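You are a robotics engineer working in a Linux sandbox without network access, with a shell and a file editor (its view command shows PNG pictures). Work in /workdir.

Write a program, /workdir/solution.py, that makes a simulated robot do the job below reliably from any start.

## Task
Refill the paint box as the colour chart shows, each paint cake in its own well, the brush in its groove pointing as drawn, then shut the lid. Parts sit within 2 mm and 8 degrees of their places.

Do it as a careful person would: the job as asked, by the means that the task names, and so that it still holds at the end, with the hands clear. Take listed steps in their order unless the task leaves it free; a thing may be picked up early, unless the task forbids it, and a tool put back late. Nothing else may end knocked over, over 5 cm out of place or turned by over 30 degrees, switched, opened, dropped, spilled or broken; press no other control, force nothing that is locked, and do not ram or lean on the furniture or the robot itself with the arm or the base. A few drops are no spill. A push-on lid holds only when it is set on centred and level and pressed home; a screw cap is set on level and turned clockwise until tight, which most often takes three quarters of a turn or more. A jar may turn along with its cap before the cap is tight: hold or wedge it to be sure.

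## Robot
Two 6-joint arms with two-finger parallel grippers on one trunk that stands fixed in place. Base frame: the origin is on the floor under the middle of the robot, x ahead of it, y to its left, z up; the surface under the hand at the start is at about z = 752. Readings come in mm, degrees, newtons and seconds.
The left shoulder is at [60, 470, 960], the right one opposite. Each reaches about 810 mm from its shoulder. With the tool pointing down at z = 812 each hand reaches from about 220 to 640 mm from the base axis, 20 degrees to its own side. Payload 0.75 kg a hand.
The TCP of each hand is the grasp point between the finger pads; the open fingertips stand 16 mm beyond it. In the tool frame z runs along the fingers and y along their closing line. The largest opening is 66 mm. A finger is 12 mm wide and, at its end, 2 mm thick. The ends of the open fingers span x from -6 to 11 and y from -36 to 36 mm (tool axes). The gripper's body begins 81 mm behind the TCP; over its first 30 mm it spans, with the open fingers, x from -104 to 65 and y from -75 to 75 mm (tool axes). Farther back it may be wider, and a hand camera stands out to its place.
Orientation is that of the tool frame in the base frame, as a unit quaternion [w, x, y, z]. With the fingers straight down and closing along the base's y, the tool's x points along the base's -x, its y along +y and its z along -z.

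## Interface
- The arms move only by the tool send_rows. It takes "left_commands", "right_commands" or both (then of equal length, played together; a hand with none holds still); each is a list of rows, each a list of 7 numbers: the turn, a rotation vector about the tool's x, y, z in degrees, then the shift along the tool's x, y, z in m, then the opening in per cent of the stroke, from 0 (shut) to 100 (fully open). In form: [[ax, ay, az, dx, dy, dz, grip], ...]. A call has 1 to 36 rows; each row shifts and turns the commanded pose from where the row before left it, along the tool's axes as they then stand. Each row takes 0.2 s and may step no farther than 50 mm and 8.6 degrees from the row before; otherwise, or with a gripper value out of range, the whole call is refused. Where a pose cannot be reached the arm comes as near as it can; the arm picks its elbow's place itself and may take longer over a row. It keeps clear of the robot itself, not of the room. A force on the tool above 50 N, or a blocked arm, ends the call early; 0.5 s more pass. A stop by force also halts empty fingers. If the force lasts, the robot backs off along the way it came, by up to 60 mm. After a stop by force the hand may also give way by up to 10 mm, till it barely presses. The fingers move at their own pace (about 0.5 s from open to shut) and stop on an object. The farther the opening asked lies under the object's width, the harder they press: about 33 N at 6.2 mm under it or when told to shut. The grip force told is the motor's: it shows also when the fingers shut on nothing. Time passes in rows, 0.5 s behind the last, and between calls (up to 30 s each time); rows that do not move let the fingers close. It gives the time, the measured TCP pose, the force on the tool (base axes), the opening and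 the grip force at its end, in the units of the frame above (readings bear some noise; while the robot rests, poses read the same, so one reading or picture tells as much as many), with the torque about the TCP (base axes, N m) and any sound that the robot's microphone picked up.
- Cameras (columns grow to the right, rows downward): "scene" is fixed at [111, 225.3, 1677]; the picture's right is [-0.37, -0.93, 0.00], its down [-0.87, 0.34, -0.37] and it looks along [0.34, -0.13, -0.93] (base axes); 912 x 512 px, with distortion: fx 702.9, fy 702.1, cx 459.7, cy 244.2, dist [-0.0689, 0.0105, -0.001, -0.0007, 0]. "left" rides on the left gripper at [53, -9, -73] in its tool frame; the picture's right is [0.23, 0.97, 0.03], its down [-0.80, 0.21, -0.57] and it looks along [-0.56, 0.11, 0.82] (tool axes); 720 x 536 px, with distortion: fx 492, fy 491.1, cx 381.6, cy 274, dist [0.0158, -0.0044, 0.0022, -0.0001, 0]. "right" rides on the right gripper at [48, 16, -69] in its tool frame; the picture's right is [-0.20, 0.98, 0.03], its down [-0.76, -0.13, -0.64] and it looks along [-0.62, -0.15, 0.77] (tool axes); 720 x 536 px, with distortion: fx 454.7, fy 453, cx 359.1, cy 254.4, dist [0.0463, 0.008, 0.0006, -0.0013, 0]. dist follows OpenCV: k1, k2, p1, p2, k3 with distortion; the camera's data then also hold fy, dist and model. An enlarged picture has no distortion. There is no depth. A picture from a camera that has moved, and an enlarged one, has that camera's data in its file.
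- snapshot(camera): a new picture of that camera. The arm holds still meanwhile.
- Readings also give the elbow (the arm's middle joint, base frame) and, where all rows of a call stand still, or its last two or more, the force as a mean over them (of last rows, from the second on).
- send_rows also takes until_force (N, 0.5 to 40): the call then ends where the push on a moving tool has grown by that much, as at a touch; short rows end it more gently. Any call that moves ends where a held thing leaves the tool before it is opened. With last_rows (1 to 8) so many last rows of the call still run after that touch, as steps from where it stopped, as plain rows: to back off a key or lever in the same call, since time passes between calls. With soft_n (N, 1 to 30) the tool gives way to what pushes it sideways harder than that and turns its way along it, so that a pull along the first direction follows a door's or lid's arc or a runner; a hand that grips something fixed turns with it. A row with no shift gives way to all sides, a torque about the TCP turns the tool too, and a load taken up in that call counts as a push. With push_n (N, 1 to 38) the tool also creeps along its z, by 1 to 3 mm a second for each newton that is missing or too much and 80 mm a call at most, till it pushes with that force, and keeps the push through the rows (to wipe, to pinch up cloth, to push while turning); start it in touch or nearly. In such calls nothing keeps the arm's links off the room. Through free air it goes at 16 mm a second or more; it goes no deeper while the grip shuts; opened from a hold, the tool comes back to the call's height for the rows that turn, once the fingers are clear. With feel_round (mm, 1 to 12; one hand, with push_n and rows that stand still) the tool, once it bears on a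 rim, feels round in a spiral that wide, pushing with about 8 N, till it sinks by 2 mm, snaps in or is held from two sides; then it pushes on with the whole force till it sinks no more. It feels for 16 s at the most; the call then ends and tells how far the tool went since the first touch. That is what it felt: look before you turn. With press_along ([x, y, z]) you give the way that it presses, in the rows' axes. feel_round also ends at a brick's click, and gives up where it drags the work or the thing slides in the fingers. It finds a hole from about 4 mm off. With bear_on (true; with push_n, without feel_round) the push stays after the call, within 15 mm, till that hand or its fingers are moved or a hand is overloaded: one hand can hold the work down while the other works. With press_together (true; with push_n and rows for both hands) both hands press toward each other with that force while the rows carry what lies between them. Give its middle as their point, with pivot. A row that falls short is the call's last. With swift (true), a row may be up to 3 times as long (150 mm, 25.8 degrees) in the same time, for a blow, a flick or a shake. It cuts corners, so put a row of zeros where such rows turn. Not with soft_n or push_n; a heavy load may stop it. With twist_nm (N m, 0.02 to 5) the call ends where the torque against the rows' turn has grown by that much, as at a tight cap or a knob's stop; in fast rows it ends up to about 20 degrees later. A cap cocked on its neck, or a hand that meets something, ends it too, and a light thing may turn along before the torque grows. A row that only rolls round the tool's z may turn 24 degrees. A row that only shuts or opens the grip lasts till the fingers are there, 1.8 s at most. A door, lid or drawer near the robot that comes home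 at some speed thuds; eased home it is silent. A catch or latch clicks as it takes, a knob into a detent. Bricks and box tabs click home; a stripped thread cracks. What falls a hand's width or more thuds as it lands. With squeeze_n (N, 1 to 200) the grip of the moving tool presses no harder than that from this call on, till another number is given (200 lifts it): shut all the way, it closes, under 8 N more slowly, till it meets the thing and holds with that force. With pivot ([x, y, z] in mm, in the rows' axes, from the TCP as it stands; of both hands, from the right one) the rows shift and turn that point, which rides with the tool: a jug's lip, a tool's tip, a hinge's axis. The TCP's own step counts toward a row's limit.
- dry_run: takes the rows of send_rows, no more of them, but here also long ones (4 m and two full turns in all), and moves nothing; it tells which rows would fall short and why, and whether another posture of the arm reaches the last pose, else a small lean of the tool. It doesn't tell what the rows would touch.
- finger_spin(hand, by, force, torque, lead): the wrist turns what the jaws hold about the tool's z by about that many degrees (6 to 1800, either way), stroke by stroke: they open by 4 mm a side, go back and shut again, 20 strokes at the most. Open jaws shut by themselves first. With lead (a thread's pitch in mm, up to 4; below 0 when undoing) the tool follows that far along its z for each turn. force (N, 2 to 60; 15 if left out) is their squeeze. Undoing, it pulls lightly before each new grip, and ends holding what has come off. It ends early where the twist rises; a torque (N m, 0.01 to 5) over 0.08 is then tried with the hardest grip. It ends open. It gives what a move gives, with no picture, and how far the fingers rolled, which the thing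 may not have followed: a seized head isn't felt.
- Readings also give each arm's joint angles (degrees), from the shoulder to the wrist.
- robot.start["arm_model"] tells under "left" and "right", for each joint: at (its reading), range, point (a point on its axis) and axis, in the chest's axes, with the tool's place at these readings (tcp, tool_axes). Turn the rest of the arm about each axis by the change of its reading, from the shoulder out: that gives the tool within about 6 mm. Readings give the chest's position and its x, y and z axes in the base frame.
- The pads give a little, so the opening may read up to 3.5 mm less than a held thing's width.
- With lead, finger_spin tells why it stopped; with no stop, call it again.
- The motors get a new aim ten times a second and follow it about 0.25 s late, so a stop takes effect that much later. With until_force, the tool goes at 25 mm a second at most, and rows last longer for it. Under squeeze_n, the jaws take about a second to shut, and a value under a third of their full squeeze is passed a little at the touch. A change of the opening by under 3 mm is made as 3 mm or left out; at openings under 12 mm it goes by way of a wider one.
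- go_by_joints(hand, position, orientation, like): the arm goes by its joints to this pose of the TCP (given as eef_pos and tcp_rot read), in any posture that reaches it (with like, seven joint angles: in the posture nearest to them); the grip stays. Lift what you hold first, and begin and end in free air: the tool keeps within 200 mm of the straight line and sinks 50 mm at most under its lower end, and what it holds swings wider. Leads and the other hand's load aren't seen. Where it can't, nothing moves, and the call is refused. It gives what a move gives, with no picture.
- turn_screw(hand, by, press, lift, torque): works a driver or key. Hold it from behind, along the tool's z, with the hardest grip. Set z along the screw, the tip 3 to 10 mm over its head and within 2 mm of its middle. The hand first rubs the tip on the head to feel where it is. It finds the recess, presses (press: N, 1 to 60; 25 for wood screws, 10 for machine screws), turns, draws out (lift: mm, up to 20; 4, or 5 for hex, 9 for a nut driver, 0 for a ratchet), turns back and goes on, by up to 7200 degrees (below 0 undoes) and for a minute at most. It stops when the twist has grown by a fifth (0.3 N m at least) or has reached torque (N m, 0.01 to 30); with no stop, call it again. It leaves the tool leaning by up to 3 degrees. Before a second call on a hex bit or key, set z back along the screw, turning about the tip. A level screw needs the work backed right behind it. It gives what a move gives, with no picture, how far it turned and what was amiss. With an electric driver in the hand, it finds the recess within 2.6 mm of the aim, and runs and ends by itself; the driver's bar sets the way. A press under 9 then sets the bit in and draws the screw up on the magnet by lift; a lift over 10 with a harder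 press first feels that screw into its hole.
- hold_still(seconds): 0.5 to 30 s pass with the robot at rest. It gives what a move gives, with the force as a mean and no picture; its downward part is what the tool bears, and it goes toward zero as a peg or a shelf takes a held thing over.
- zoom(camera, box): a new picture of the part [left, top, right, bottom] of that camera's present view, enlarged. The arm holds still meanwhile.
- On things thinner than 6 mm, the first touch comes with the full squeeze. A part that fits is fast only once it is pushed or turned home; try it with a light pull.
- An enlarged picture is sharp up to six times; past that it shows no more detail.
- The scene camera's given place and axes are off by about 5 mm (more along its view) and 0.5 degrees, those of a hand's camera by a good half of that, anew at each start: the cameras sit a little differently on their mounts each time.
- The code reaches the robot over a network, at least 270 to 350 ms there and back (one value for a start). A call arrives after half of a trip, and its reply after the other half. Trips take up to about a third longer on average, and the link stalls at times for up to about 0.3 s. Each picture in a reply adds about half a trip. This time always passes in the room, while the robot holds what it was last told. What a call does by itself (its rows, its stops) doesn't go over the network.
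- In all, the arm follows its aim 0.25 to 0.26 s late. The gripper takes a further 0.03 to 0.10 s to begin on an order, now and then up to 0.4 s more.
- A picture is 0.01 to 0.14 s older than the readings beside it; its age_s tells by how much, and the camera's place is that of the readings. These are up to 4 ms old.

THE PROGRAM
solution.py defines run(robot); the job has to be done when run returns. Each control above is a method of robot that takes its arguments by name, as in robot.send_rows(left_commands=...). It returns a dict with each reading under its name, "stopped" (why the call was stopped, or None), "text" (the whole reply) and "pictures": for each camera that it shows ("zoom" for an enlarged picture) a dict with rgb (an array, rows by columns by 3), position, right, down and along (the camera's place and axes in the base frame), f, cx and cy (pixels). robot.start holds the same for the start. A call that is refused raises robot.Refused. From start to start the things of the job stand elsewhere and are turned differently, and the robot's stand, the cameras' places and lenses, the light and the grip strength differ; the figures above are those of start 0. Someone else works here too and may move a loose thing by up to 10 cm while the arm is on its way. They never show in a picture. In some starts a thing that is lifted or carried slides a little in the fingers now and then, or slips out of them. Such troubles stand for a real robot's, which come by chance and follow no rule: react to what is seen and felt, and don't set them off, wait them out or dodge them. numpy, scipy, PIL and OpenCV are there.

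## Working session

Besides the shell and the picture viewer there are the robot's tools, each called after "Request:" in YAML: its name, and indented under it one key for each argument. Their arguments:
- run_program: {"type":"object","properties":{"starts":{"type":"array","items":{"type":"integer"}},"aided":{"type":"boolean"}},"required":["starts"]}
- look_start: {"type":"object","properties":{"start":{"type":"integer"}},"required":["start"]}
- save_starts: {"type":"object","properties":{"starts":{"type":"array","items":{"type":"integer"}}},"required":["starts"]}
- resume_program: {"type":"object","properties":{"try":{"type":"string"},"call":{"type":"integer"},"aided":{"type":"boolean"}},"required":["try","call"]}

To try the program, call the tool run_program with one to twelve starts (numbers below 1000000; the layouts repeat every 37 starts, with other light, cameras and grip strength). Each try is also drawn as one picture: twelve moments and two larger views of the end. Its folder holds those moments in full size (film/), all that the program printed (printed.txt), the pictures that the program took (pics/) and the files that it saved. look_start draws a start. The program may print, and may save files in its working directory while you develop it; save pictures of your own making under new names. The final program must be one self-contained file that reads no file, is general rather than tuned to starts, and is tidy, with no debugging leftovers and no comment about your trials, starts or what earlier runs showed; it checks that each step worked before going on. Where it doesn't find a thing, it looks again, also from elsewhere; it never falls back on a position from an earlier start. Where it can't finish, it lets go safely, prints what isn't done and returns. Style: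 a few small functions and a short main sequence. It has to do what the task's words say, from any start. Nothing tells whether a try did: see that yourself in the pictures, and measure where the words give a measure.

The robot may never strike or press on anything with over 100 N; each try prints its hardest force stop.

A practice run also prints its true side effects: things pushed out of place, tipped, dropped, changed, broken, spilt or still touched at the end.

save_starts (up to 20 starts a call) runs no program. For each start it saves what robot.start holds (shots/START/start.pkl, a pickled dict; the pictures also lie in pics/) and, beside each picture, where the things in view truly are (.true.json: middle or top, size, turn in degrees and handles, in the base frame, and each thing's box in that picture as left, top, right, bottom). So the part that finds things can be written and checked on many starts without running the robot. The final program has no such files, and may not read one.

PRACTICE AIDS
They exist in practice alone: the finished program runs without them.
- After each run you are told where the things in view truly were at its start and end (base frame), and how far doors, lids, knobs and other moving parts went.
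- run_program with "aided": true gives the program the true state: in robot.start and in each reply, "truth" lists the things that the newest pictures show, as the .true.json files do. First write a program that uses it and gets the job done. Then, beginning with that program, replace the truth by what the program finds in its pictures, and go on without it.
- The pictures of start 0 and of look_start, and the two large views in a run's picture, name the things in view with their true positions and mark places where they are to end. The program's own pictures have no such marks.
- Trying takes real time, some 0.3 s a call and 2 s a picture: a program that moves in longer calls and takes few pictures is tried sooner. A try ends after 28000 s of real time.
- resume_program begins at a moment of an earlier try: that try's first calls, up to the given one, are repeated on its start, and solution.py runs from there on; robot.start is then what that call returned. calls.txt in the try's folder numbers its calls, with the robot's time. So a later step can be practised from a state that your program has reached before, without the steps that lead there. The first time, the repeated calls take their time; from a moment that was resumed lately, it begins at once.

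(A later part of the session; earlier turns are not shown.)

Request:
run_program:
  starts: [480,474,463,473]
  aided: true

```text
start 480: the program ran to its end; ended at 458 s after 221 calls; force stops 0; side effects: cake green was dropped, not set down; picture: runs/065_start480/film.png
truly, at the start (base frame, mm): watercolour paint box middle [384.0, 234.0, 749.0], turned 148.0 degrees; light green paint cake middle [321.0, 11.0, 744.0], turned -92.0 degrees; white paint cake middle [334.0, 49.0, 744.0], turned 1.0 degrees; dark green paint cake middle [390.0, 62.0, 744.0], turned 178.0 degrees; yellow paint cake middle [342.0, -68.0, 744.0], turned 44.0 degrees; ochre paint cake middle [385.0, -93.0, 744.0], turned -171.0 degrees; scarlet paint cake middle [445.0, -34.0, 744.0], turned -130.0 degrees; light brown paint cake middle [295.0, 50.0, 744.0], turned -162.0 degrees; crimson paint cake middle [364.0, -28.0, 744.0], turned -167.0 degrees; dark brown paint cake middle [307.0, -50.0, 744.0], turned -2.0 degrees; bright blue paint cake middle [431.0, -83.0, 744.0], turned 88.0 degrees; black paint cake middle [388.0, 23.0, 744.0], turned 105.0 degrees; dark blue paint cake middle [439.0, 42.0, 744.0], turned 153.0 degrees; pocket paintbrush middle [336.0, 371.0, 743.0], turned 146.0 degrees; paint box lid middle [421.0, 294.0, 793.0], turned to 122.0 degrees (shut 0.0, open 122.0); colour chart middle [579.0, 174.0, 876.0], turned -93.0 degrees
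truly, at the end (base frame, mm): watercolour paint box middle [384.0, 234.0, 749.0], turned 148.0 degrees; light green paint cake middle [331.0, 238.0, 759.0], turned -32.0 degrees; white paint cake middle [334.0, 49.0, 744.0], turned 1.0 degrees; dark green paint cake middle [357.0, 225.0, 761.0], turned 25.0 degrees; yellow paint cake middle [342.0, -68.0, 744.0], turned 44.0 degrees; ochre paint cake middle [385.0, -93.0, 744.0], turned -171.0 degrees; scarlet paint cake middle [374.0, 229.0, 760.0], turned -32.0 degrees; light brown paint cake middle [386.0, 206.0, 759.0], turned -27.0 degrees; crimson paint cake middle [364.0, -28.0, 744.0], turned -167.0 degrees; dark brown paint cake middle [429.0, 211.0, 759.0], turned 106.0 degrees; bright blue paint cake middle [431.0, -83.0, 744.0], turned 88.0 degrees; black paint cake middle [388.0, 23.0, 744.0], turned 105.0 degrees; dark blue paint cake middle [458.0, 153.0, 746.0], turned 164.0 degrees; pocket paintbrush middle [336.0, 371.0, 743.0], turned 146.0 degrees; paint box lid middle [421.0, 294.0, 793.0], turned to 122.0 degrees (shut 0.0, open 122.0); colour chart middle [579.0, 174.0, 876.0], turned -93.0 degrees
truly, parts that move: paint box lid turns from 0 (shut) to 122 (open) degrees: 122 at the start, 122 to 122 on the way, 122 at the end
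83 6 [  6 -13  79] [0.80 -12.54 18.00] yaw 0 tilt 0
113 2 [  9 -55  81] [3.74 -27.82 19.00] yaw 0 tilt 108
140 10 [ 10 -19 112] [22.16 15.65 18.00] yaw -43 tilt 0
169 7 [ 3 -8 47] [10.59 -9.78 20.00] yaw 66 tilt 90
195 9 [  7 -13  79] [6.96 -10.53 18.00] yaw 5 tilt 0
221 5 [  9 -18 112] [57.81 -47.76 5.00] yaw 16 tilt 90

start 474: the program ran to its end; ended at 487 s after 231 calls; force stops 0; side effects: cake dark blue was dropped, not set down; picture: runs/065_start474/film.png
truly, at the start (base frame, mm): watercolour paint box middle [298.0, 182.0, 764.0], turned 66.0 degrees; light green paint cake middle [277.0, -103.0, 759.0], turned -137.0 degrees; white paint cake middle [418.0, -142.0, 759.0], turned -12.0 degrees; dark green paint cake middle [334.0, -111.0, 759.0], turned 0.0 degrees; yellow paint cake middle [379.0, 72.0, 759.0], turned 170.0 degrees; ochre paint cake middle [308.0, -36.0, 759.0], turned 47.0 degrees; scarlet paint cake middle [373.0, 10.0, 759.0], turned 176.0 degrees; light brown paint cake middle [387.0, -78.0, 759.0], turned -136.0 degrees; crimson paint cake middle [262.0, 23.0, 759.0], turned -15.0 degrees; dark brown paint cake middle [250.0, -30.0, 759.0], turned -85.0 degrees; bright blue paint cake middle [369.0, -35.0, 759.0], turned -74.0 degrees; black paint cake middle [331.0, 1.0, 759.0], turned -9.0 degrees; dark blue paint cake middle [292.0, 7.0, 759.0], turned 159.0 degrees; pocket paintbrush middle [278.0, 352.0, 757.0], turned 64.0 degrees; paint box lid middle [365.0, 153.0, 809.0], turned to 122.0 degrees (shut 0.0, open 122.0); colour chart middle [495.0, 198.0, 890.0], turned -89.0 degrees
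truly, at the end (base frame, mm): watercolour paint box middle [298.0, 182.0, 764.0], turned 66.0 degrees; light green paint cake middle [277.0, -103.0, 759.0], turned -137.0 degrees; white paint cake middle [319.0, 223.0, 774.0], turned -113.0 degrees; dark green paint cake middle [200.0, 239.0, 759.0], turned 63.0 degrees; yellow paint cake middle [379.0, 72.0, 759.0], turned 170.0 degrees; ochre paint cake middle [308.0, -36.0, 759.0], turned 47.0 degrees; scarlet paint cake middle [359.0, 14.0, 759.0], turned 167.0 degrees; light brown paint cake middle [387.0, -78.0, 759.0], turned -136.0 degrees; crimson paint cake middle [295.0, 161.0, 774.0], turned -110.0 degrees; dark brown paint cake middle [250.0, -30.0, 759.0], turned -85.0 degrees; bright blue paint cake middle [278.0, 154.0, 774.0], turned -115.0 degrees; black paint cake middle [331.0, 1.0, 759.0], turned -9.0 degrees; dark blue paint cake middle [266.0, 132.0, 774.0], turned -113.0 degrees; pocket paintbrush middle [278.0, 352.0, 757.0], turned 64.0 degrees; paint box lid middle [365.0, 153.0, 809.0], turned to 122.0 degrees (shut 0.0, open 122.0); colour chart middle [495.0, 198.0, 890.0], turned -89.0 degrees
truly, parts that move: paint box lid turns from 0 (shut) to 122 (open) degrees: 122 at the start, 122 to 122 on the way, 122 at the end
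109 0 [  4 -16  47] [3.37 -16.35 19.00] yaw 1 tilt 0
paint cake 3 was not gripped
151 4 [  4 -26  46] [4.10 -25.74 19.00] yaw -1 tilt 0
177 7 [ 17 -98 113] [17.41 -100.17 4.00] yaw -3 tilt 0
203 3 [  6 -17  45] [10.53 -13.06 19.00] yaw 4 tilt 0
231 5 [  9 -28  80] [9.33 -27.75 19.00] yaw 1 tilt 0

start 463: the program ran to its end; ended at 458 s after 210 calls; force stops 0; side effects: cake red was dropped, not set down; picture: runs/065_start463/film.png
truly, at the start (base frame, mm): watercolour paint box middle [304.0, 271.0, 766.0], turned -147.0 degrees; light green paint cake middle [340.0, -45.0, 761.0], turned -148.0 degrees; white paint cake middle [350.0, -139.0, 761.0], turned -6.0 degrees; dark green paint cake middle [434.0, 33.0, 761.0], turned 128.0 degrees; yellow paint cake middle [404.0, -59.0, 761.0], turned 11.0 degrees; ochre paint cake middle [357.0, 127.0, 761.0], turned 27.0 degrees; scarlet paint cake middle [345.0, 31.0, 761.0], turned 57.0 degrees; light brown paint cake middle [375.0, -13.0, 761.0], turned -17.0 degrees; crimson paint cake middle [372.0, -89.0, 761.0], turned 32.0 degrees; dark brown paint cake middle [473.0, -41.0, 761.0], turned 62.0 degrees; bright blue paint cake middle [422.0, -94.0, 761.0], turned -56.0 degrees; black paint cake middle [423.0, 101.0, 761.0], turned -21.0 degrees; dark blue paint cake middle [311.0, 50.0, 761.0], turned 133.0 degrees; colour chart middle [513.0, 245.0, 892.0], turned -77.0 degrees; paint box lid middle [262.0, 336.0, 814.0], turned to 122.0 degrees (shut 0.0, open 122.0); felt pen middle [514.0, 515.0, 764.0], turned -78.0 degrees
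truly, at the end (base frame, mm): watercolour paint box middle [304.0, 271.0, 766.0], turned -147.0 degrees; light green paint cake middle [254.0, 239.0, 777.0], turned -137.0 degrees; white paint cake middle [350.0, -139.0, 761.0], turned -6.0 degrees; dark green paint cake middle [434.0, 33.0, 761.0], turned 128.0 degrees; yellow paint cake middle [259.0, 262.0, 777.0], turned -137.0 degrees; ochre paint cake middle [357.0, 127.0, 761.0], turned 27.0 degrees; scarlet paint cake middle [270.0, 272.0, 771.0], turned -56.0 degrees; light brown paint cake middle [318.0, 303.0, 775.0], turned 123.0 degrees; crimson paint cake middle [372.0, -89.0, 761.0], turned 32.0 degrees; dark brown paint cake middle [513.0, -108.0, 761.0], turned 60.0 degrees; bright blue paint cake middle [422.0, -94.0, 761.0], turned -56.0 degrees; black paint cake middle [370.0, 279.0, 777.0], turned 32.0 degrees; dark blue paint cake middle [311.0, 50.0, 761.0], turned 133.0 degrees; pocket paintbrush middle [236.0, 438.0, 759.0], turned -117.0 degrees; paint box lid middle [262.0, 336.0, 814.0], turned to 122.0 degrees (shut 0.0, open 122.0); colour chart middle [513.0, 245.0, 892.0], turned -77.0 degrees
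truly, parts that move: paint box lid turns from 0 (shut) to 122 (open) degrees: 122 at the start, 122 to 122 on the way, 122 at the end
90 6 [-8 18 45] [-3.56 15.15 20.00] yaw -3 tilt 0
116 2 [-19   0 112] [-17.47 -0.70 14.00] yaw -88 tilt 90
paint cake 11 is not where it was
155 1 [-9 -2 47] [-11.15 -3.09 20.00] yaw 10 tilt 0
183 9 [ 20 -20 111] [18.67 32.55 18.00] yaw -90 tilt 90
210 11 [ 10 -16  49] [7.22 -15.90 20.00] yaw -1 tilt 0

start 473: the program ran to its end; ended at 577 s after 270 calls; force stops 0; side effects: cake blue was dropped, not set down; picture: runs/065_start473/film.png
truly, at the start (base frame, mm): watercolour paint box middle [426.0, 271.0, 752.0], turned -168.0 degrees; light green paint cake middle [487.0, 59.0, 747.0], turned 93.0 degrees; white paint cake middle [534.0, 164.0, 747.0], turned 29.0 degrees; dark green paint cake middle [504.0, 138.0, 747.0], turned 34.0 degrees; yellow paint cake middle [526.0, -69.0, 747.0], turned 178.0 degrees; ochre paint cake middle [520.0, 21.0, 747.0], turned 110.0 degrees; scarlet paint cake middle [399.0, 84.0, 747.0], turned -180.0 degrees; light brown paint cake middle [539.0, 75.0, 747.0], turned 81.0 degrees; crimson paint cake middle [576.0, 14.0, 747.0], turned 167.0 degrees; dark brown paint cake middle [442.0, 76.0, 747.0], turned -175.0 degrees; bright blue paint cake middle [460.0, -36.0, 747.0], turned 177.0 degrees; black paint cake middle [608.0, -17.0, 747.0], turned 95.0 degrees; dark blue paint cake middle [463.0, 126.0, 747.0], turned 49.0 degrees; pocket paintbrush middle [408.0, 416.0, 746.0], turned -117.0 degrees; paint box lid middle [411.0, 344.0, 799.0], turned to 122.0 degrees (shut 0.0, open 122.0); colour chart middle [630.0, 320.0, 879.0], turned -79.0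 degrees
truly, at the end (base frame, mm): watercolour paint box middle [426.0, 271.0, 752.0], turned -168.0 degrees; light green paint cake middle [487.0, 59.0, 747.0], turned 93.0 degrees; white paint cake middle [384.0, 276.0, 763.0], turned -168.0 degrees; dark green paint cake middle [504.0, 138.0, 747.0], turned 34.0 degrees; yellow paint cake middle [405.0, 266.0, 763.0], turned 15.0 degrees; ochre paint cake middle [520.0, 21.0, 747.0], turned 110.0 degrees; scarlet paint cake middle [433.0, 291.0, 761.0], turned 95.0 degrees; light brown paint cake middle [394.0, 239.0, 763.0], turned 71.0 degrees; dark brown paint cake middle [442.0, 76.0, 747.0], turned -175.0 degrees; bright blue paint cake middle [465.0, 305.0, 763.0], turned 39.0 degrees; black paint cake middle [489.0, 266.0, 763.0], turned -161.0 degrees; dark blue paint cake middle [463.0, 126.0, 747.0], turned 49.0 degrees; pocket paintbrush middle [408.0, 416.0, 746.0], turned -117.0 degrees; paint box lid middle [411.0, 344.0, 799.0], turned to 122.0 degrees (shut 0.0, open 122.0); colour chart middle [630.0, 320.0, 879.0], turned -79.0 degrees; felt pen middle [637.0, 571.0, 751.0], turned -81.0 degrees
truly, parts that move: paint box lid turns from 0 (shut) to 122 (open) degrees: 122 at the start, 122 to 122 on the way, 122 at the end
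91 0 [ 6 -9 47] [12.05 -6.11 20.00] yaw 0 tilt 0
116 2 [ 14   0 112] [19.63 -4.14 19.00] yaw -12 tilt 20
144 4 [-14   0 112] [14.55 5.62 20.00] yaw 27 tilt 0
194 1 [ 13 -20 112] [7.49 -22.78 20.00] yaw -5 tilt 0
221 9 [-14   0 112] [-48.18 -11.66 20.00] yaw 59 tilt 180
270 11 [ 13   0 112] [9.47 -5.01 20.00] yaw 7 tilt 0
```

```bash
cd /workdir; ls; ls dev src runs | head -150; wc -l src/*
```

```text
ba0.pkl
colours.pkl
dev
mont.py
obs.pkl
odd.pkl
pics
runs
settles.npy
shots
solution.py
src
start0
stuck464.pkl
t1.py
t10.py
t11.py
t11b.py
t12.py
t13.py
t14.py
t15.py
t16.py
t17.py
t18.py
t19.py
t2.py
t20.py
t21.py
t22.py
t23.py
t24.py
t25.py
t25b.py
t26.py
t27.py
t28.py
t29.py
t3.py
t30.py
t31.py
t32.py
t33.py
t34.py
t35.py
t36.py
t37.py
t38.py
t39.py
t4.py
t40.py
t41.py
t42.py
t43.py
t44.py
t45.py
t46.py
t47.py
t48.py
t49.py
t5.py
t50.py
t51.py
t52.py
t53.py
t54.py
t55.py
t56.py
t57.py
t58.py
t59.py
t6.py
t60.py
t61.py
t62.py
t63.py
t64.py
t65.py
t66.py
t67.py
t68.py
t69.py
t7.py
t70.py
t71.py
t72.py
t73.py
t74.py
t75.py
t76.py
t77.py
t78.py
t79.py
t8.py
t80.py
t9.py
tab.py
v
v.png
v052.png
dev:
__pycache__
boxfit.py
build.py
cam.py
costs.py
crop.py
dbg.py
drv_behind.py
drv_brush.py
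drv_drag.py
drv_drops.py
drv_full.py
drv_full021.py
drv_groove.py
drv_lid.py
drv_lodged.py
drv_side.py
drv_side2.py
drv_stuck.py
ed.py
events.py
h.py
kin.py
off.py
plot.py
rec.py
run.py
solution_043.py
solution_046.py
solution_052.py
solution_057.py
solution_058.py
solution_063.py
src_021
src_025
src_027
src_032
src_036
src_037
src_041
src_043
src_046
src_052
src_057
src_063
summ.py
vbrush.py
verify.py
vis.py
vis2.py
vrel.py

runs:
002_start1
004_start0
005_start0
006_start0
008_start0
009_start26
010_start0
010_start10
010_start16
010_start19
010_start22
010_start28
010_start3
010_start7
011_start10
011_start14
011_start5
012_start5
013_start1
013_start10
013_start34
013_start7
014_start1
014_start10
014_start15
014_start29
014_start33
014_start34
014_start5
014_start7
015_start34
016_start34
017_start34
018_start0
018_start29
018_start7
019_start34
020_start34
021_start0
021_start29
021_start3
021_start5
021_start7
021_start8
022_start0
023_start0
024_start0
025_start0
025_start12
025_start20
025_start29
025_start3
025_start5
025_start7
025_start8
026_start0
026_start12
026_start20
026_start29
026_start5
026_start8
027_start11
027_start12
027_start2
027_start20
027_start24
027_start31
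027_start4
027_start6
027_start8
027_start9
028_start20
029_start20
030_start20
031_start0
031_start11
031_start20
031_start8
032_start13
032_start17
032_start18
032_start20
032_start21
032_start23
032_start25
032_start6
033_start25
034_start20
035_start20
036_start10
036_start14
036_start16
036_start27
036_start30
036_start32
036_start35
      0 src/__pycache__
    452 src/base.py
    353 src/job.py
    218 src/look.py
    267 src/plan.py
    344 src/see.py
   1634 totalwc: src/__pycache__: Is a directory
```

```bash
cd /workdir; cat src/base.py src/see.py
```

```text
import collections
import contextlib
import copy
import functools
import itertools
import warnings

import cv2
import numpy as np
from numpy import radians as rad
from numpy.linalg import inv, norm
from scipy.ndimage import gaussian_filter1d
from scipy.optimize import linear_sum_assignment
from scipy.spatial.transform import Rotation

warnings.filterwarnings("ignore", category=RuntimeWarning)  # NaN stands for what a picture does not show

# ---------------------------------------------------------------- geometry

X, Y, Z = np.eye(3)
from dbg import note, show


def shift(x=0.0, y=0.0, z=0.0):
    pose = np.eye(4)
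    pose[:3, 3] = x, y, z
    return pose


def turn(vector):
    pose = np.eye(4)
    pose[:3, :3] = cv2.Rodrigues(np.asarray(vector, float))[0]
    return pose


def motion(vector):
    """The pose for a rotation vector followed by three shifts."""
    return shift(*vector[3:6]) @ turn(vector[:3])


def rotation_of(pose):
    return Rotation.from_matrix(pose[:3, :3]).as_rotvec()


def error_of(pose):
    """Three shifts and three turns in degrees."""
    return np.r_[pose[:3, 3], np.degrees(rotation_of(pose))]


def heading(pose):
    return np.arctan2(pose[1, 0], pose[0, 0])


def levelled(pose):
    return shift(*pose[:3, 3]) @ turn(Z * heading(pose))


def apply(pose, points):
    return np.asarray(points) @ pose[:3, :3].T + pose[:3, 3]


def unit(vectors):
    return vectors / (norm(vectors, axis=-1, keepdims=True) + 1e-12)


def grid(*axes):
    return np.array(list(itertools.product(*axes)), float)


def rectangle(x, y, width, height, z=0.0):
    """Four sides, anticlockwise."""
    corners = [(x + i * width / 2, y + j * height / 2, z) for i, j in ((-1, -1), (1, -1), (1, 1), (-1, 1))]
    return list(zip(corners, corners[1:] + corners[:1]))


def edges_of(segments, spacing, trim):
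    """Rows of a point and a direction, spread along line segments."""
    rows = []
    for a, b in np.array(segments, float):
        length, way = norm(b - a), unit(b - a)
        count = max(2, int((length - 2 * trim) / spacing) + 1)
        rows += [np.r_[a + way * t, way] for t in np.linspace(trim, length - trim, count)]
    return np.array(rows)


class Block:
    """A cuboid between two corners given in the frame of a pose."""

    def __init__(self, pose, low, high):
        self.corners = apply(pose, grid(*zip(low, high)))
        self.to_middle, self.half = shift(*-np.add(low, high) / 2) @ inv(pose), np.subtract(high, low) / 2

    def distances(self, points):
        beyond = abs(apply(self.to_middle, points)) - self.half
        return norm(np.maximum(beyond, 0), axis=-1) + np.minimum(beyond.max(-1), 0)


def clearance(blocks, points):
    return min([block.distances(points).min() for block in blocks], default=np.inf)


def robust_fit(misses, x, spread, widths):
    """Gauss-Newton steps that discount misses beyond each width in turn; x is expected within its spread of 0."""
    for width in widths:
        miss = misses(x)
        slopes = np.stack([(misses(x + step) - miss) / 1e-4 for step in np.eye(len(x)) * 1e-4], 1)
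        weighted = slopes.T / (4 * (width**2 + miss**2))
        x = x - np.linalg.solve(weighted @ slopes + np.diag(1 / spread**2), weighted @ miss + x / spread**2)
    return x


# ---------------------------------------------------------------- the robot

UPPER_ARM, FOREARM, HAND, ELBOW_BEND = 305.85, 300.0, 199.75, rad(11.227)
SAG, FRICTION = rad([0, 0.70, 0.55, 0, 0.08, 0]), rad([0.33, 0.47, 0.50, 0.04, 0.05, 0.30])
STIFFNESS = np.array([43, 265, 227, 78, 37, 10]) * 1000.0  # N mm per radian
OPEN, STRETCH = 66.0, 602.0
PLATFORM = Block(np.eye(4), (-400, -700, 700), (176, 700, 842))
FINGERTIP = np.array([2.8, 0.0, 16.0])
# Cross sections of a finger: z, then the limits in x and in y (y from the finger's inner tip).
FINGER = [(16, (-2.1, 7.74), (-0.08, 1.96)), (-20, (-15.0, 15.0), (3.5, 17.7)), (-50, (-25.5, 25), (6, 29))]


class Trouble(Exception):
    """A step did not work out."""


def finger_sections(opening, side):
    return [(grid(xs, ys, [z]) + Y * opening / 2) * [1, side, 1] for z, xs, ys in FINGER]


class Arm:
    """One arm. Its poses are true ones: the readings corrected by the calibrated joint offsets."""

    def __init__(self, robot, side):
        self.robot, self.side = robot, side
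        self.sign = 1 if side == "left" else -1
        self.shoulder = np.array([60.0, 470.0 * self.sign, 959.95])
        self.offset = np.zeros(6)
        self.trim = np.zeros((2, 6))
        self.opening = OPEN
        self.aim = None
        self.floor, self.drift = 0.0, np.zeros(2)
        self.clicks = 0
        self.white = np.full(3, 170.0)
        self.held, self.load = None, np.zeros((0, 3))
        self.read(robot.start)
        self.given_mount = inv(self.forward(self.joints)) @ camera_pose(robot.start["pictures"][side])
        self.mount = self.given_mount

    def forward(self, q):
        swing = turn(Z * q[0])
        elbow = self.shoulder + (swing @ turn(Y * (q[1] + ELBOW_BEND)))[:3, 2] * UPPER_ARM
        wrist = shift(*elbow) @ swing @ turn(Y * (q[1] + q[2])) @ shift(z=FOREARM)
        return wrist @ turn(Z * q[3]) @ turn(Y * q[4]) @ turn(Z * q[5]) @ shift(z=HAND)

    def slopes(self, q):
        """How the tool's position changes with each joint."""
        return np.array([(self.forward(q + step) - self.forward(q))[:3, 3] / 1e-4 for step in np.eye(6) * 1e-4]).T

    def reach(self, pose):
        return apply(pose, -Z * HAND) - self.shoulder

    def solve(self, pose):
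        w = self.reach(pose)
        bend = np.arccos(np.clip((w @ w - UPPER_ARM**2 - FOREARM**2) / (2 * UPPER_ARM * FOREARM), -1, 1))
        lift = np.arctan2(norm(w[:2]), w[2]) - np.arctan2(FOREARM * np.sin(bend), UPPER_ARM + FOREARM * np.cos(bend))
        swing = np.arctan2(w[1], w[0])
        r = (turn(Z * swing) @ turn(Y * (lift + bend))).T @ pose
        return np.array([swing, lift - ELBOW_BEND, bend + ELBOW_BEND, np.arctan2(r[1, 2], r[0, 2]),
                         np.arccos(np.clip(r[2, 2], -1, 1)), np.arctan2(r[2, 1], -r[2, 0])])

    def read(self, reply):
        self.reply = reply
        mirror = np.array([-self.sign, 1, 1, -self.sign, 1, -self.sign])
        q = rad(np.delete(reply[self.side + "_joint angles"], 2)) * mirror
        # The tool's position is read more finely than the angles.
        self.joints = q + np.linalg.pinv(self.slopes(q)) @ (reply[self.side + "_eef_pos"] - self.forward(q)[:3, 3])
        self.width = float(reply[self.side + "_grip_width"])

    @property
    def pose(self):
        return self.forward(self.joints + self.offset)

    def lead(self, q, way):
        """How far the aim must lead joints that move this way (-1, 0 or 1 each), against sag and friction."""
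        elbow_load = np.sin(q[1] + q[2])
        load = np.array([1, np.sin(q[1] + ELBOW_BEND) + elbow_load, elbow_load, 1, 1, 1])
        return (FRICTION * way - SAG) * load + self.trim[0] + self.trim[1] * way

    def call(self, control, **arguments):
        try:
            self.read(control(**arguments))
            self.clicks += "click" in str(self.reply.get("heard"))
            hindrance = self.reply["stopped"]
        except self.robot.Refused as refusal:
            hindrance = refusal
        if hindrance:
            self.aim = None
            raise Trouble(f"the {self.side} arm was stopped: {hindrance}")

    def anchor(self):
        """Give the arm an absolute aim, from which rows can be counted."""
        aim = self.forward(self.joints + self.lead(self.joints, np.zeros(6, int)))
        quaternion = np.roll(Rotation.from_matrix(aim[:3, :3]).as_quat(), 1)
        self.call(self.robot.go_by_joints, hand=self.side, position=aim[:3, 3].tolist(), orientation=quaternion.tolist(),
                  like=[float(angle) for angle in self.reply[self.side + "_joint angles"]])
        self.aim = aim

    def send(self, steps, **options):
        rows = [np.r_[np.degrees(rotation_of(step)), step[:3, 3] / 1000, np.clip(self.opening / OPEN * 100, 0, 100)].tolist()
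                for step in steps]
        for first in range(0, len(rows), 36):
            self.call(self.robot.send_rows, **{self.side + "_commands": rows[first:first + 36]}, **options)

    def within_reach(self, pose):
        """The pose, drawn level towards the shoulder if the arm is too short for it."""
        reach = self.reach(pose)
        return shift(*-max(0, norm(reach[:2]) - np.sqrt(STRETCH**2 - reach[2] ** 2)) * unit(reach[:2])) @ pose

    def between(self, a, b, part):
        """Joints on the straight way between two poses; the wrist rolls evenly and within its range."""
        roll = self.solve(a)[5] * (1 - part) + self.solve(b)[5] * part
        pose = a * (1 - part) + b * part
        pose[:3, 2] = unit(pose[:3, 2])
        return np.r_[self.solve(self.within_reach(pose))[:5], roll]

    def leg(self, a, b, speed):
        """Joints for each row from pose a to pose b, slowing down at the end."""
        parts = np.linspace(0, 1, 9)
        poses = [self.forward(self.between(a, b, part)) for part in parts]
        steps = [inv(p) @ q for p, q in zip(poses, poses[1:])]
        rows = np.cumsum([0] + [max(norm(s[:3, 3]) / 38, norm(rotation_of(s)) / rad(6.3)) / speed for s in steps])
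        to_go = np.r_[0, 0.04, 0.15, 0.4, np.arange(1, rows[-1])]
        return [self.between(a, b, np.interp(rows[-1] - d, rows, parts)) for d in to_go[::-1] if d <= rows[-1]]

    def drive(self, path, **options):
        """Follow true joint angles, aiming ahead of them by the sag and the friction."""
        if self.aim is None:
            self.anchor()
        path = np.array(path) - self.offset
        last, way, steps = self.joints, np.zeros(6, int), []
        for q in path:
            moved = abs(q - last) > rad(0.04)
            way, last = np.where(moved, np.sign(q - last), way).astype(int), np.where(moved, q, last)
            aim = self.forward(q + self.lead(q, way))
            step = error_of(inv(self.aim) @ aim)
            for rows in range(int(max(norm(step[:3]) / 48, norm(step[3:]) / 8.3)) + 1, 0, -1):
                step = error_of(inv(self.aim) @ aim) / rows
                steps.append(shift(*step[:3]) @ turn(rad(step[3:])))
                self.aim = self.aim @ steps[-1]
        self.send(steps, **options)
        if abs(path[-1] - self.joints).max() > rad(0.9):
            note("   re-anchor", np.degrees(path[-1] - self.joints))
            self.aim = None
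        else:
            self.trim += 0.06 * np.array([abs(way), way]) * np.clip(path[-1] - self.joints, -rad(0.3), rad(0.3))

    def move(self, *poses, speed=1.0):
        stops = [self.pose, *poses]
        self.drive([q for a, b in zip(stops, stops[1:]) for q in self.leg(a, b, speed)])

    def lower(self, goal, frame=np.eye(4), play=np.inf):
        """Come down on a pose, and again while a frame that rides with the tool is off by more than the play.

        Coming from above and slightly outside takes up the joints' friction, so that a press from there goes straight down.
        """
        beyond, above = np.zeros(3), shift(*0.7 * unit(self.reach(goal)[:2]), 8) @ goal
        for attempt in range(10):
            self.move(shift(*beyond) @ above, shift(*beyond) @ goal, speed=0.4)
            miss = error_of(inv(goal @ frame) @ self.pose @ frame)
            note("   settle", miss)
            if (abs(miss[:3]) < play).all() or (self.pose - goal)[2, 3] > 4:
                return
            beyond += (goal - self.pose)[:3, 3] / (attempt + 6)

    def push(self, force=2.5, slide=np.zeros(3)):
        """Creep straight down for a moment, up to this force above the joints' friction, while sliding along."""
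        rows = 6 + int((norm(slide) + force) / 3)
        steps, down = [shift(*slide @ self.pose[:3, :3] / rows)] * rows, -self.forward(self.joints)[2, :3]
        self.send(steps, push_n=force, press_along=down.tolist())
        self.aim = None

    def push_harder(self, force, increase):
        """Raise the force of a push, drawing the aim back by as much as the soft arm would give sideways."""
        slopes = self.slopes(self.joints)
        self.push(force, -increase * slopes @ (slopes[2] / STIFFNESS) * [1, 1, 0])

    def press(self):
        """Go straight down until the hand bears lightly on something."""
        for _ in range(6):
            height = self.pose[2, 3]
            self.push()
            note("   press", height - self.pose[2, 3], np.array(self.reply[self.side + "_ft_force"]), self.width)
            if self.reply[self.side + "_ft_force"][2] > 5 or height - self.pose[2, 3] < 1:
                return

    def grip(self, opening, **options):
        """Move the fingers while the hand stays put. A part that turns between them may interrupt the call."""
        for _ in range(3):
            self.drive([self.joints + self.offset])
            self.opening = opening
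            with contextlib.suppress(Trouble):
                return self.send([np.eye(4)] * 2, **options)

    def hold(self, pose, block):
        """Note that something is held at a pose in the tool's frame, and what room it takes."""
        self.held, self.load = pose, block.corners

    def release(self, opening):
        self.held, self.load = None, np.zeros((0, 3))
        self.grip(opening)

    def lift(self, height):
        self.move(shift(z=height) @ self.pose, speed=0.5)

    def fingertips(self):
        return apply(self.pose, np.vstack([finger_sections(self.width, side)[0] for side in (1, -1)]))

    def look(self):
        return Picture(self, self.robot.snapshot(camera=self.side)["pictures"][self.side])


# ---------------------------------------------------------------- pictures

def camera_pose(data):
    axes = Rotation.from_matrix(np.c_[data["right"], data["down"], data["along"]])
    return motion(np.r_[axes.as_rotvec(), data["position"]])


def smooth(image, sigma):
    """Gaussian blur that passes over hidden (NaN) pixels and keeps them hidden."""
    seen = np.isfinite(image).astype(np.float32)
    return cv2.GaussianBlur(np.nan_to_num(image), (0, 0), sigma) / (cv2.GaussianBlur(seen, (0, 0), sigma) + 1e-6) + 0 * image


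class Picture:
    """An undistorted hand camera picture. What the fingers hide reads as NaN."""

    def __init__(self, arm, data):
        self.arm, self.width = arm, arm.width
        self.joints = arm.solve(camera_pose(data) @ inv(arm.given_mount))
        self.f = data["f"]
        self.lens = np.array([[data["f"], 0, data["cx"]], [0, data.get("fy", data["f"]), data["cy"]], [0, 0, 1.0]])
        maps = cv2.initUndistortRectifyMap(self.lens, np.array(data.get("dist", np.zeros(5)), float), None, self.lens,
                                           data["rgb"].shape[1::-1], cv2.CV_32FC1)
        self.rgb = cv2.remap(data["rgb"], *maps, cv2.INTER_CUBIC, borderMode=cv2.BORDER_REPLICATE)
        self.hide_fingers()
        if len(arm.load):
            self.hide(apply(inv(arm.mount), arm.load))

    @property
    def tool(self):
< truncated lines 354-519 >
...key=lambda f: f[1] - f[2])


def search_box(scene, picture, around, size, angles):
    """How well the wells' pattern shows near a pose; then the fitted pose and its shares of matched and missed edges."""
    step = 2.5 * scene.scale
    image = contrast(picture.flat(around, size, step), 4)
    _, place, angle = max(((*best_match(image, pattern(WELLS, WELL, scene.well_colours, (130, 72), 2.5, angle), step), angle)
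                           for angle in rad(angles)), key=lambda match: match[0])
    edges, freedom = WELL_EDGES * scene.scale, (2, 2, 10, 50, 50, 50)
    pose = picture.fit(around @ place @ turn(Z * angle), edges, (4, 3, 2), freedom)[0]
    alike = [pose @ shift(x * scene.scale) @ turn(Z * flip) for x, flip in grid((0, -20, 20), (0, np.pi))]
    pose = min(alike, key=lambda box: box_mismatch(scene, picture, box))
    return box_mismatch(scene, picture, pose), *picture.fit(pose, edges, (2, 1), freedom)


def well_colours(scene, picture, box):
    """The colour in each well as a share of the tray's white; NaN where hidden."""
    inside = np.c_[WELLS, np.full(12, -1.5)][:, None] + grid((-3, 0, 3), range(-9, 10, 3), [0])
    walls = picture.colours(box, grid(range(-60, 61, 20), range(-24, 25, 6), [0]) * scene.scale, 0.7)
    return np.median(picture.colours(box, inside * scene.scale), axis=1) / np.nanpercentile(walls, 70, axis=0)


def box_mismatch(scene, picture, box):
    difference = np.sqrt(well_colours(scene, picture, box)) - np.sqrt(scene.well_colours)
    return np.nan_to_num(np.nanmean(norm(difference - 0.6 * difference.mean(1, keepdims=True), axis=1)), nan=1)


def oddness(scene, picture, plane, size, step):
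    """How each spot's colour differs from the table round it, weighted, with the weight as a fourth channel.

    A change of shade counts less than one of hue, and glare has little weight.
    """
    flat, eye = picture.flat(plane, size, step), (inv(plane) @ picture.pose)[:3, 3]
    for block in [PLATFORM, scene.chart_block(), scene.shell_block(), scene.lid_blocks()[0]]:
        rays = apply(inv(plane), block.corners) - eye
        covered = eye[:2] + rays[:, :2] * eye[2] / np.clip(-rays[:, 2:], 5, eye[2])
        hull = cv2.convexHull((covered / step + np.array(flat.shape[1::-1]) / 2).round().astype(np.int32))
        cv2.polylines(cv2.fillConvexPoly(flat, hull, (np.nan,) * 3), [hull], True, (np.nan,) * 3, 3)
    filled = np.nan_to_num(np.where(np.isnan(flat), np.nanmedian(flat[::4, ::4], axis=(0, 1)), flat))
    table = np.float32(cv2.medianBlur(filled.astype(np.uint8), int(25 / step) * 2 + 1))
    ratio = np.log((flat + 20) / (table + 20))
    weight = np.maximum((table / picture.arm.white).mean(2, keepdims=True), 0.45) ** -6 * np.isfinite(flat[..., :1])
    return np.float32(np.dstack([weight * np.nan_to_num(ratio - 0.5 * ratio.mean(2, keepdims=True)), weight]))


def patch(middle, size, angle, half):
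    """A filter that takes the mean over a rectangle, given in a frame turned by an angle."""
    xy = np.dstack(np.meshgrid(*[np.arange(-half, half + 1) * STEP] * 2)) @ turn(Z * angle)[:2, :2]
    mask = np.clip((np.array(size) / 2 - abs(xy - middle)) / STEP + 0.5, 0, 1).prod(2)
    return np.float32(mask / mask.sum())


def cake_scores(odd, angle):
    """How much a cake's outline stands out where it does so least."""
    colour = unit(cv2.filter2D(odd, -1, patch((0, 0), (8, 23), angle, 9)))
    borders = [((2.5 * i, 6 * j), (11 * i, 6 * j), (4, 11)) for i in (-1, 1) for j in (-1, 1)]
    borders += [((0, 10 * j), (0, 19.5 * j), (8, 4)) for j in (-1, 1)]
    return np.min([(cv2.filter2D(odd, -1, patch(inner, size, angle, 15) - patch(outer, size, angle, 15)) * colour).sum(2)
                   for inner, outer, size in borders], axis=0)


def brush_scores(odd, angle):
    """How much a red handle and a golden ferrule stand out."""
    scores = []
    for x, length, hue in ((-21, 36, (0.8, -0.5, -0.3)), (13, 24, (0.45, 0.35, -0.8))):
        tint = odd @ np.float32(hue)
        sides = sum(patch((x, y), (length, 3), angle, 28) for y in (-7, 7)) / 2
        scores.append(cv2.filter2D(np.minimum(tint, 0.5), -1, patch((x, 0), (length, 3), angle, 28)) - cv2.filter2D(abs(tint), -1, sides))
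    return np.minimum(*scores) + 0.3 * sum(scores)


def spot(scene, pictures, plane, size, scorer, angles, count, radius=np.inf):
    """The places on a plane that look most like a thing, as (score, pose), the best first."""
    step = STEP * scene.scale
    total = sum(oddness(scene, picture, plane, size, step) for picture in pictures)
    odd = total[..., :3] / (total[..., 3:] + 1e-6)
    scores = np.array([scorer(odd, angle) for angle in angles])
    unrest = np.where(total[..., 3] > 0, np.minimum(norm(odd, axis=2), 0.12), 0.12)
    best, places = scores.max(0) * (cv2.blur(1 - unrest / 0.12, (29, 29), borderType=cv2.BORDER_CONSTANT) / 0.55), []
    offsets = np.dstack(np.meshgrid(*[(np.arange(n) - (n - 1) / 2) * step for n in best.shape[::-1]]))
    best[norm(offsets, axis=2) > radius] = -1
    for _ in range(count):
        _, score, _, (x, y) = cv2.minMaxLoc(best)
        places.append((score, plane @ shift(*offsets[y, x]) @ turn(Z * angles[scores[:, y, x].argmax()])))
        cv2.circle(best, (x, y), 9, -1, -1)
    return places


def tone(colour):
    """A colour, as a share of white, on a scale where like distances look alike."""
    logs = np.log(colour + 0.6 * colour.mean(-1, keepdims=True) + 0.1)
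    return logs - 0.7 * logs.mean(-1, keepdims=True)


class Cake:
    """A paint cake: x across it, y along it, z up. Its pose is None while its place is unknown."""

    angles, scores = rad(range(0, 180, 12)), staticmethod(cake_scores)
    ways_round, skews, leans, highest_grip = (0, 180), (0, -14, 14, -28, 28), (0,), 5.3
    nudges = range(0, 360, 45)
    handle, bare = 0.0, 3.4  # where along x it is held, and how much of it stays below the fingertips
    play, slack = np.array([0.55, 0.7, 1.5]), np.array([0.7, 1.4])
    face, shown = grid(np.linspace(-0.25, 0.25, 5), np.linspace(-0.3, 0.3, 7), [0.5]), staticmethod(copy.copy)

    def __init__(self, scene, well):
        self.name, self.well, self.colour = f"paint cake {well + 1}", well, 1.1 * scene.palette[well]
        self.size = CAKE * scene.scale
        self.grips = [(0, self.size[1]), (90, self.size[0])]
        self.seat = shift(*WELLS[well] * scene.scale, self.size[2] / 2)
        self.pose, self.last_seen, self.looks, self.done = None, None, None, False

    def edges(self, eye):
        """The edges of the rounded block that show from an eye in its own frame."""
        half, rows = self.size / 2 - CAKE_ROUNDING, []
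        for axis, i, j in itertools.product(range(3), (-1, 1), (-1, 1)):
            outward, way = np.roll([0, i, j], axis), np.eye(3)[axis]
            faces = (eye * outward > half).sum()
            if faces:
                bulge = outward if faces == 2 else np.cross(way, eye - half * outward)
                middle = half * outward + unit(bulge) * np.sign(bulge @ outward) * CAKE_ROUNDING
                rows.append(edges_of([(middle - half * way, middle + half * way)], 1.0 * faces, 0.7))
        return np.vstack(rows)


class Brush:
    """The brush: x points to its tip."""

    name, angles, scores = "the brush", rad(range(0, 360, 5)), staticmethod(brush_scores)
    ways_round, skews, leans, highest_grip = (0,), (0, -15, 15, -30, 30, -45, 45, -60, 60), (0, -6, 6, -12, 12), 2.7
    nudges = (90, -90)
    handle, bare = -21.0, 0.0  # held in the middle, it would leave the fingers no room to open beside the box's catch
    play, slack = np.array([0.5, 0.7, 1.5]), np.array([0.45, 1.3])
    face, shown = grid(np.linspace(-0.4, -0.1, 7), [0], [0]), staticmethod(Picture.hues)
    colour = np.array([0.75, 0.2, 0.17])

    def __init__(self, scene, direction):
        self.scale, self.size = scene.scale, np.array([81, 5.3, 5.3]) * scene.scale
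        self.grips = [(0, self.size[1]), (180, self.size[1])]
        self.seat = shift(*GROOVE * scene.scale, self.size[2] / 2) @ turn(Z * direction)
        self.pose, self.last_seen, self.looks, self.done = None, None, None, False

    def edges(self, eye):
        side = unit(np.cross(X, eye))
        front = np.cross(side, X)
        flanks = [[X * x + sign * radius * side for x, radius in piece] for piece in BRUSH[:2] for sign in (-1, 1)]
        rings = [[X * x + radius * (0.93 * front + sign * 0.5 * side) for sign in (-1, 1)] for x, radius in BRUSH[1]]
        butt = X * BRUSH[0][0][0] + 1.7 * np.sign(eye[0] - BRUSH[0][0][0]) * front
        return np.r_[edges_of(flanks, 1.5, 2), edges_of(rings + [[butt - side, butt + side]], 0.3, 0)] * self.scale


def body(part, pose):
    return Block(pose, -part.size / 2, part.size / 2)


def outline(part, picture, pose):
    return part.edges((inv(pose) @ picture.pose)[:3, 3])


def colour_of(part, picture, pose):
    return np.nanmedian(picture.colours(pose, part.face * part.size), axis=0) / picture.arm.white


def patchiness(part, picture, pose):
    """How much the colour varies over a part's face."""
    logs = np.log(picture.colours(pose, part.face * part.size) / picture.arm.white + 0.12)
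    return np.nanpercentile(norm(logs - np.nanmedian(logs, axis=0), axis=1), 80)


def mismatch(part, colour):
    return np.nan_to_num(norm(tone(colour) - tone(part.colour)), nan=1)


def stands_out(part, picture, pose):
    """How much a part's colour differs from that of most of its surroundings."""
    around = picture.colours(pose, edges_of(rectangle(0, 0, *part.size[:2] + 10), 3, 0)[:, :3]) / picture.arm.white
    return np.nanpercentile(norm(np.log((around + 0.12) / (colour_of(part, picture, pose) + 0.12)), axis=1), 25)


def fit_part(part, picture, pose, span, depth=1.0):
    """A part that lies level within a span of a pose: its fitted pose and its shares of matched and missed edges."""
    picture, steps, turns = part.shown(picture), np.arange(-span, span + 0.1, 0.8), np.linspace(-4, 4, 5) / part.size.max()
    pose = picture.slide(pose, outline(part, picture, pose)[::2], grid([0], [0], turns, steps, steps, [0]))
    freedom = (0.01, 0.01, 5, 5, 5, depth)
    return picture.fit(pose, outline(part, picture, pose), (1.3, 1.0, 0.8, 0.6), freedom, signed=False, tolerance=1.0)


def search_part(scene, part, picture, near):
    """The best fit of a part of this kind within a few centimetres of a pose."""
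    window = (part.size.max() + 90,) * 2
    places = spot(scene, [picture], levelled(near), window, part.scores, part.angles, 2, 25)
    return max((fit_part(part, picture, pose, 11) for pose in [near] + [pose for _, pose in places]), key=lambda fit: fit[1])


def calibrate_mount(arm, pictures):
    """Place the hand camera by the outline of the open fingers against the pictures' mean."""
    sides = []
    for side in (1, -1):
        outline = (FINGER_OUTLINE + Y * pictures[0].width / 2) * [1, side, 1]
        sides += list(outline[:, ::side])
    mean = copy.copy(pictures[0])
    mean.rgb, mean.hidden = sum(np.float32(p.rgb) for p in pictures) / len(pictures), 0 * mean.hidden
    tool, matched, _ = mean.fit(mean.tool, edges_of(sides, 1.2, 1.2), (8, 6, 4, 2, 1, 0.6), (0.3, 0.3, 0.3, 4, 4, 4))
    if matched > 0.7:
        arm.mount = inv(tool) @ mean.pose
    for picture in pictures:
        picture.hide_fingers()


def read_chart(scene, sightings):
    """Take each camera's white and the twelve colours from the chart; returns the angle at which the brush is drawn."""
    swatches = np.c_[SWATCHES, np.zeros(12)][:, None] + grid((-10, 0, 10), range(-12, 25, 6), [0])
    ends = np.array([grid(np.arange(40, 101, 10) * side, [DRAWN_BRUSH], [0]) for side in (-1, 1)])
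    whites, colours, redness = {arm: [] for arm in scene.arms}, [], []
    for _, picture, view, _ in sightings:
        chart = picture.pose @ view
        white = np.nanmedian(picture.colours(chart, grid(np.arange(-2, 3) * 62.2, (-60, -40, 30, 60), [0])), axis=0)
        whites[picture.arm].append(white)
        colours.append(np.median(picture.colours(chart, swatches), axis=1) / white)
        redness.append(np.log(picture.colours(chart, ends) / white + 0.12) @ (1, -1, 0))
    for arm in scene.arms:
        arm.white = np.nanmedian(whites[arm], axis=0)
    scene.palette = np.nanmedian(colours, axis=0)
    left, right = (np.array(redness) > 0.6).sum((0, 2))
    if np.isnan(scene.palette).any() or left == right:
        raise Trouble("the colour chart could not be read")
    note("brush drawn", left, right)
    return np.pi if right > left else 0.0


class Scene:
    """What is known about the table and the things on it."""

    def __init__(self, robot):
        self.arms = [Arm(robot, "left"), Arm(robot, "right")]
        self.chart = self.box = self.home = self.table = None
        self.scale, self.lid = 1.0, rad(122)
        self.busy = self.palette = None
        self.parts = []
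        self.well_colours = STAINS.copy()

    def clicks(self):
        return sum(arm.clicks for arm in self.arms)

    def loose(self):
        return [part for part in self.parts if part.pose is not None and not part.done]

    def chart_block(self):
        return Block(self.chart, (-213, -158, -150), (213, 154, 3))

    def shell_block(self):
        return Block(self.box, *np.array(SHELL) * self.scale)

    def lid_frame(self, angle):
        """y runs from the hinge to the lid's free edge, z out of its inner face."""
        return self.box @ shift(*HINGE * self.scale) @ turn(X * (np.pi - angle))

    def lid_blocks(self):
        return [Block(self.lid_frame(self.lid), *np.array(limits) * self.scale) for limits in LID]

    def calibrate(self, sightings):
        """Fit the joint offsets, the poses of chart and box and the box's scale to all sightings of them."""
        corners = {"chart": grid((-150, 150), (-60, 60), [0]), "box": grid((-60, 60), (-40, 40), [0])}
        chart, box = levelled(self.chart), np.eye(4) if self.box is None else levelled(self.box)
        spread = np.r_[rad([1.5, 1.5, 1.5, 3, 3, 3] * 2), [0.3, 60, 60, 60] * 2, rad(0.2), 0.05]

        def misses(x):
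            """Adopt these values, and tell how far the sightings then lie from the things."""
            self.arms[0].offset, self.arms[1].offset = x[:6], x[6:12]
            self.chart = chart @ motion(np.r_[0, 0, x[12:16]]) @ turn(X * (CHART_LEAN + x[20]))
            poses, sizes = {"chart": self.chart, "box": box @ motion(np.r_[0, 0, x[16:20]])}, {"chart": 1, "box": 1 + x[21]}
            self.box, self.scale = None if self.box is None else poses["box"], sizes["box"]
            return np.concatenate([(apply(picture.pose, apply(view, corners[kind]) * sizes[kind])
                                    - apply(poses[kind], corners[kind] * sizes[kind])).ravel() * matched
                                   for kind, picture, view, matched in sightings])

        start = np.r_[self.arms[0].offset, self.arms[1].offset, np.zeros(10)]
        misses(robust_fit(misses, start, spread, (5, 3, 2, 1, 0.5, 0.5, 0.4, 0.4)))
```

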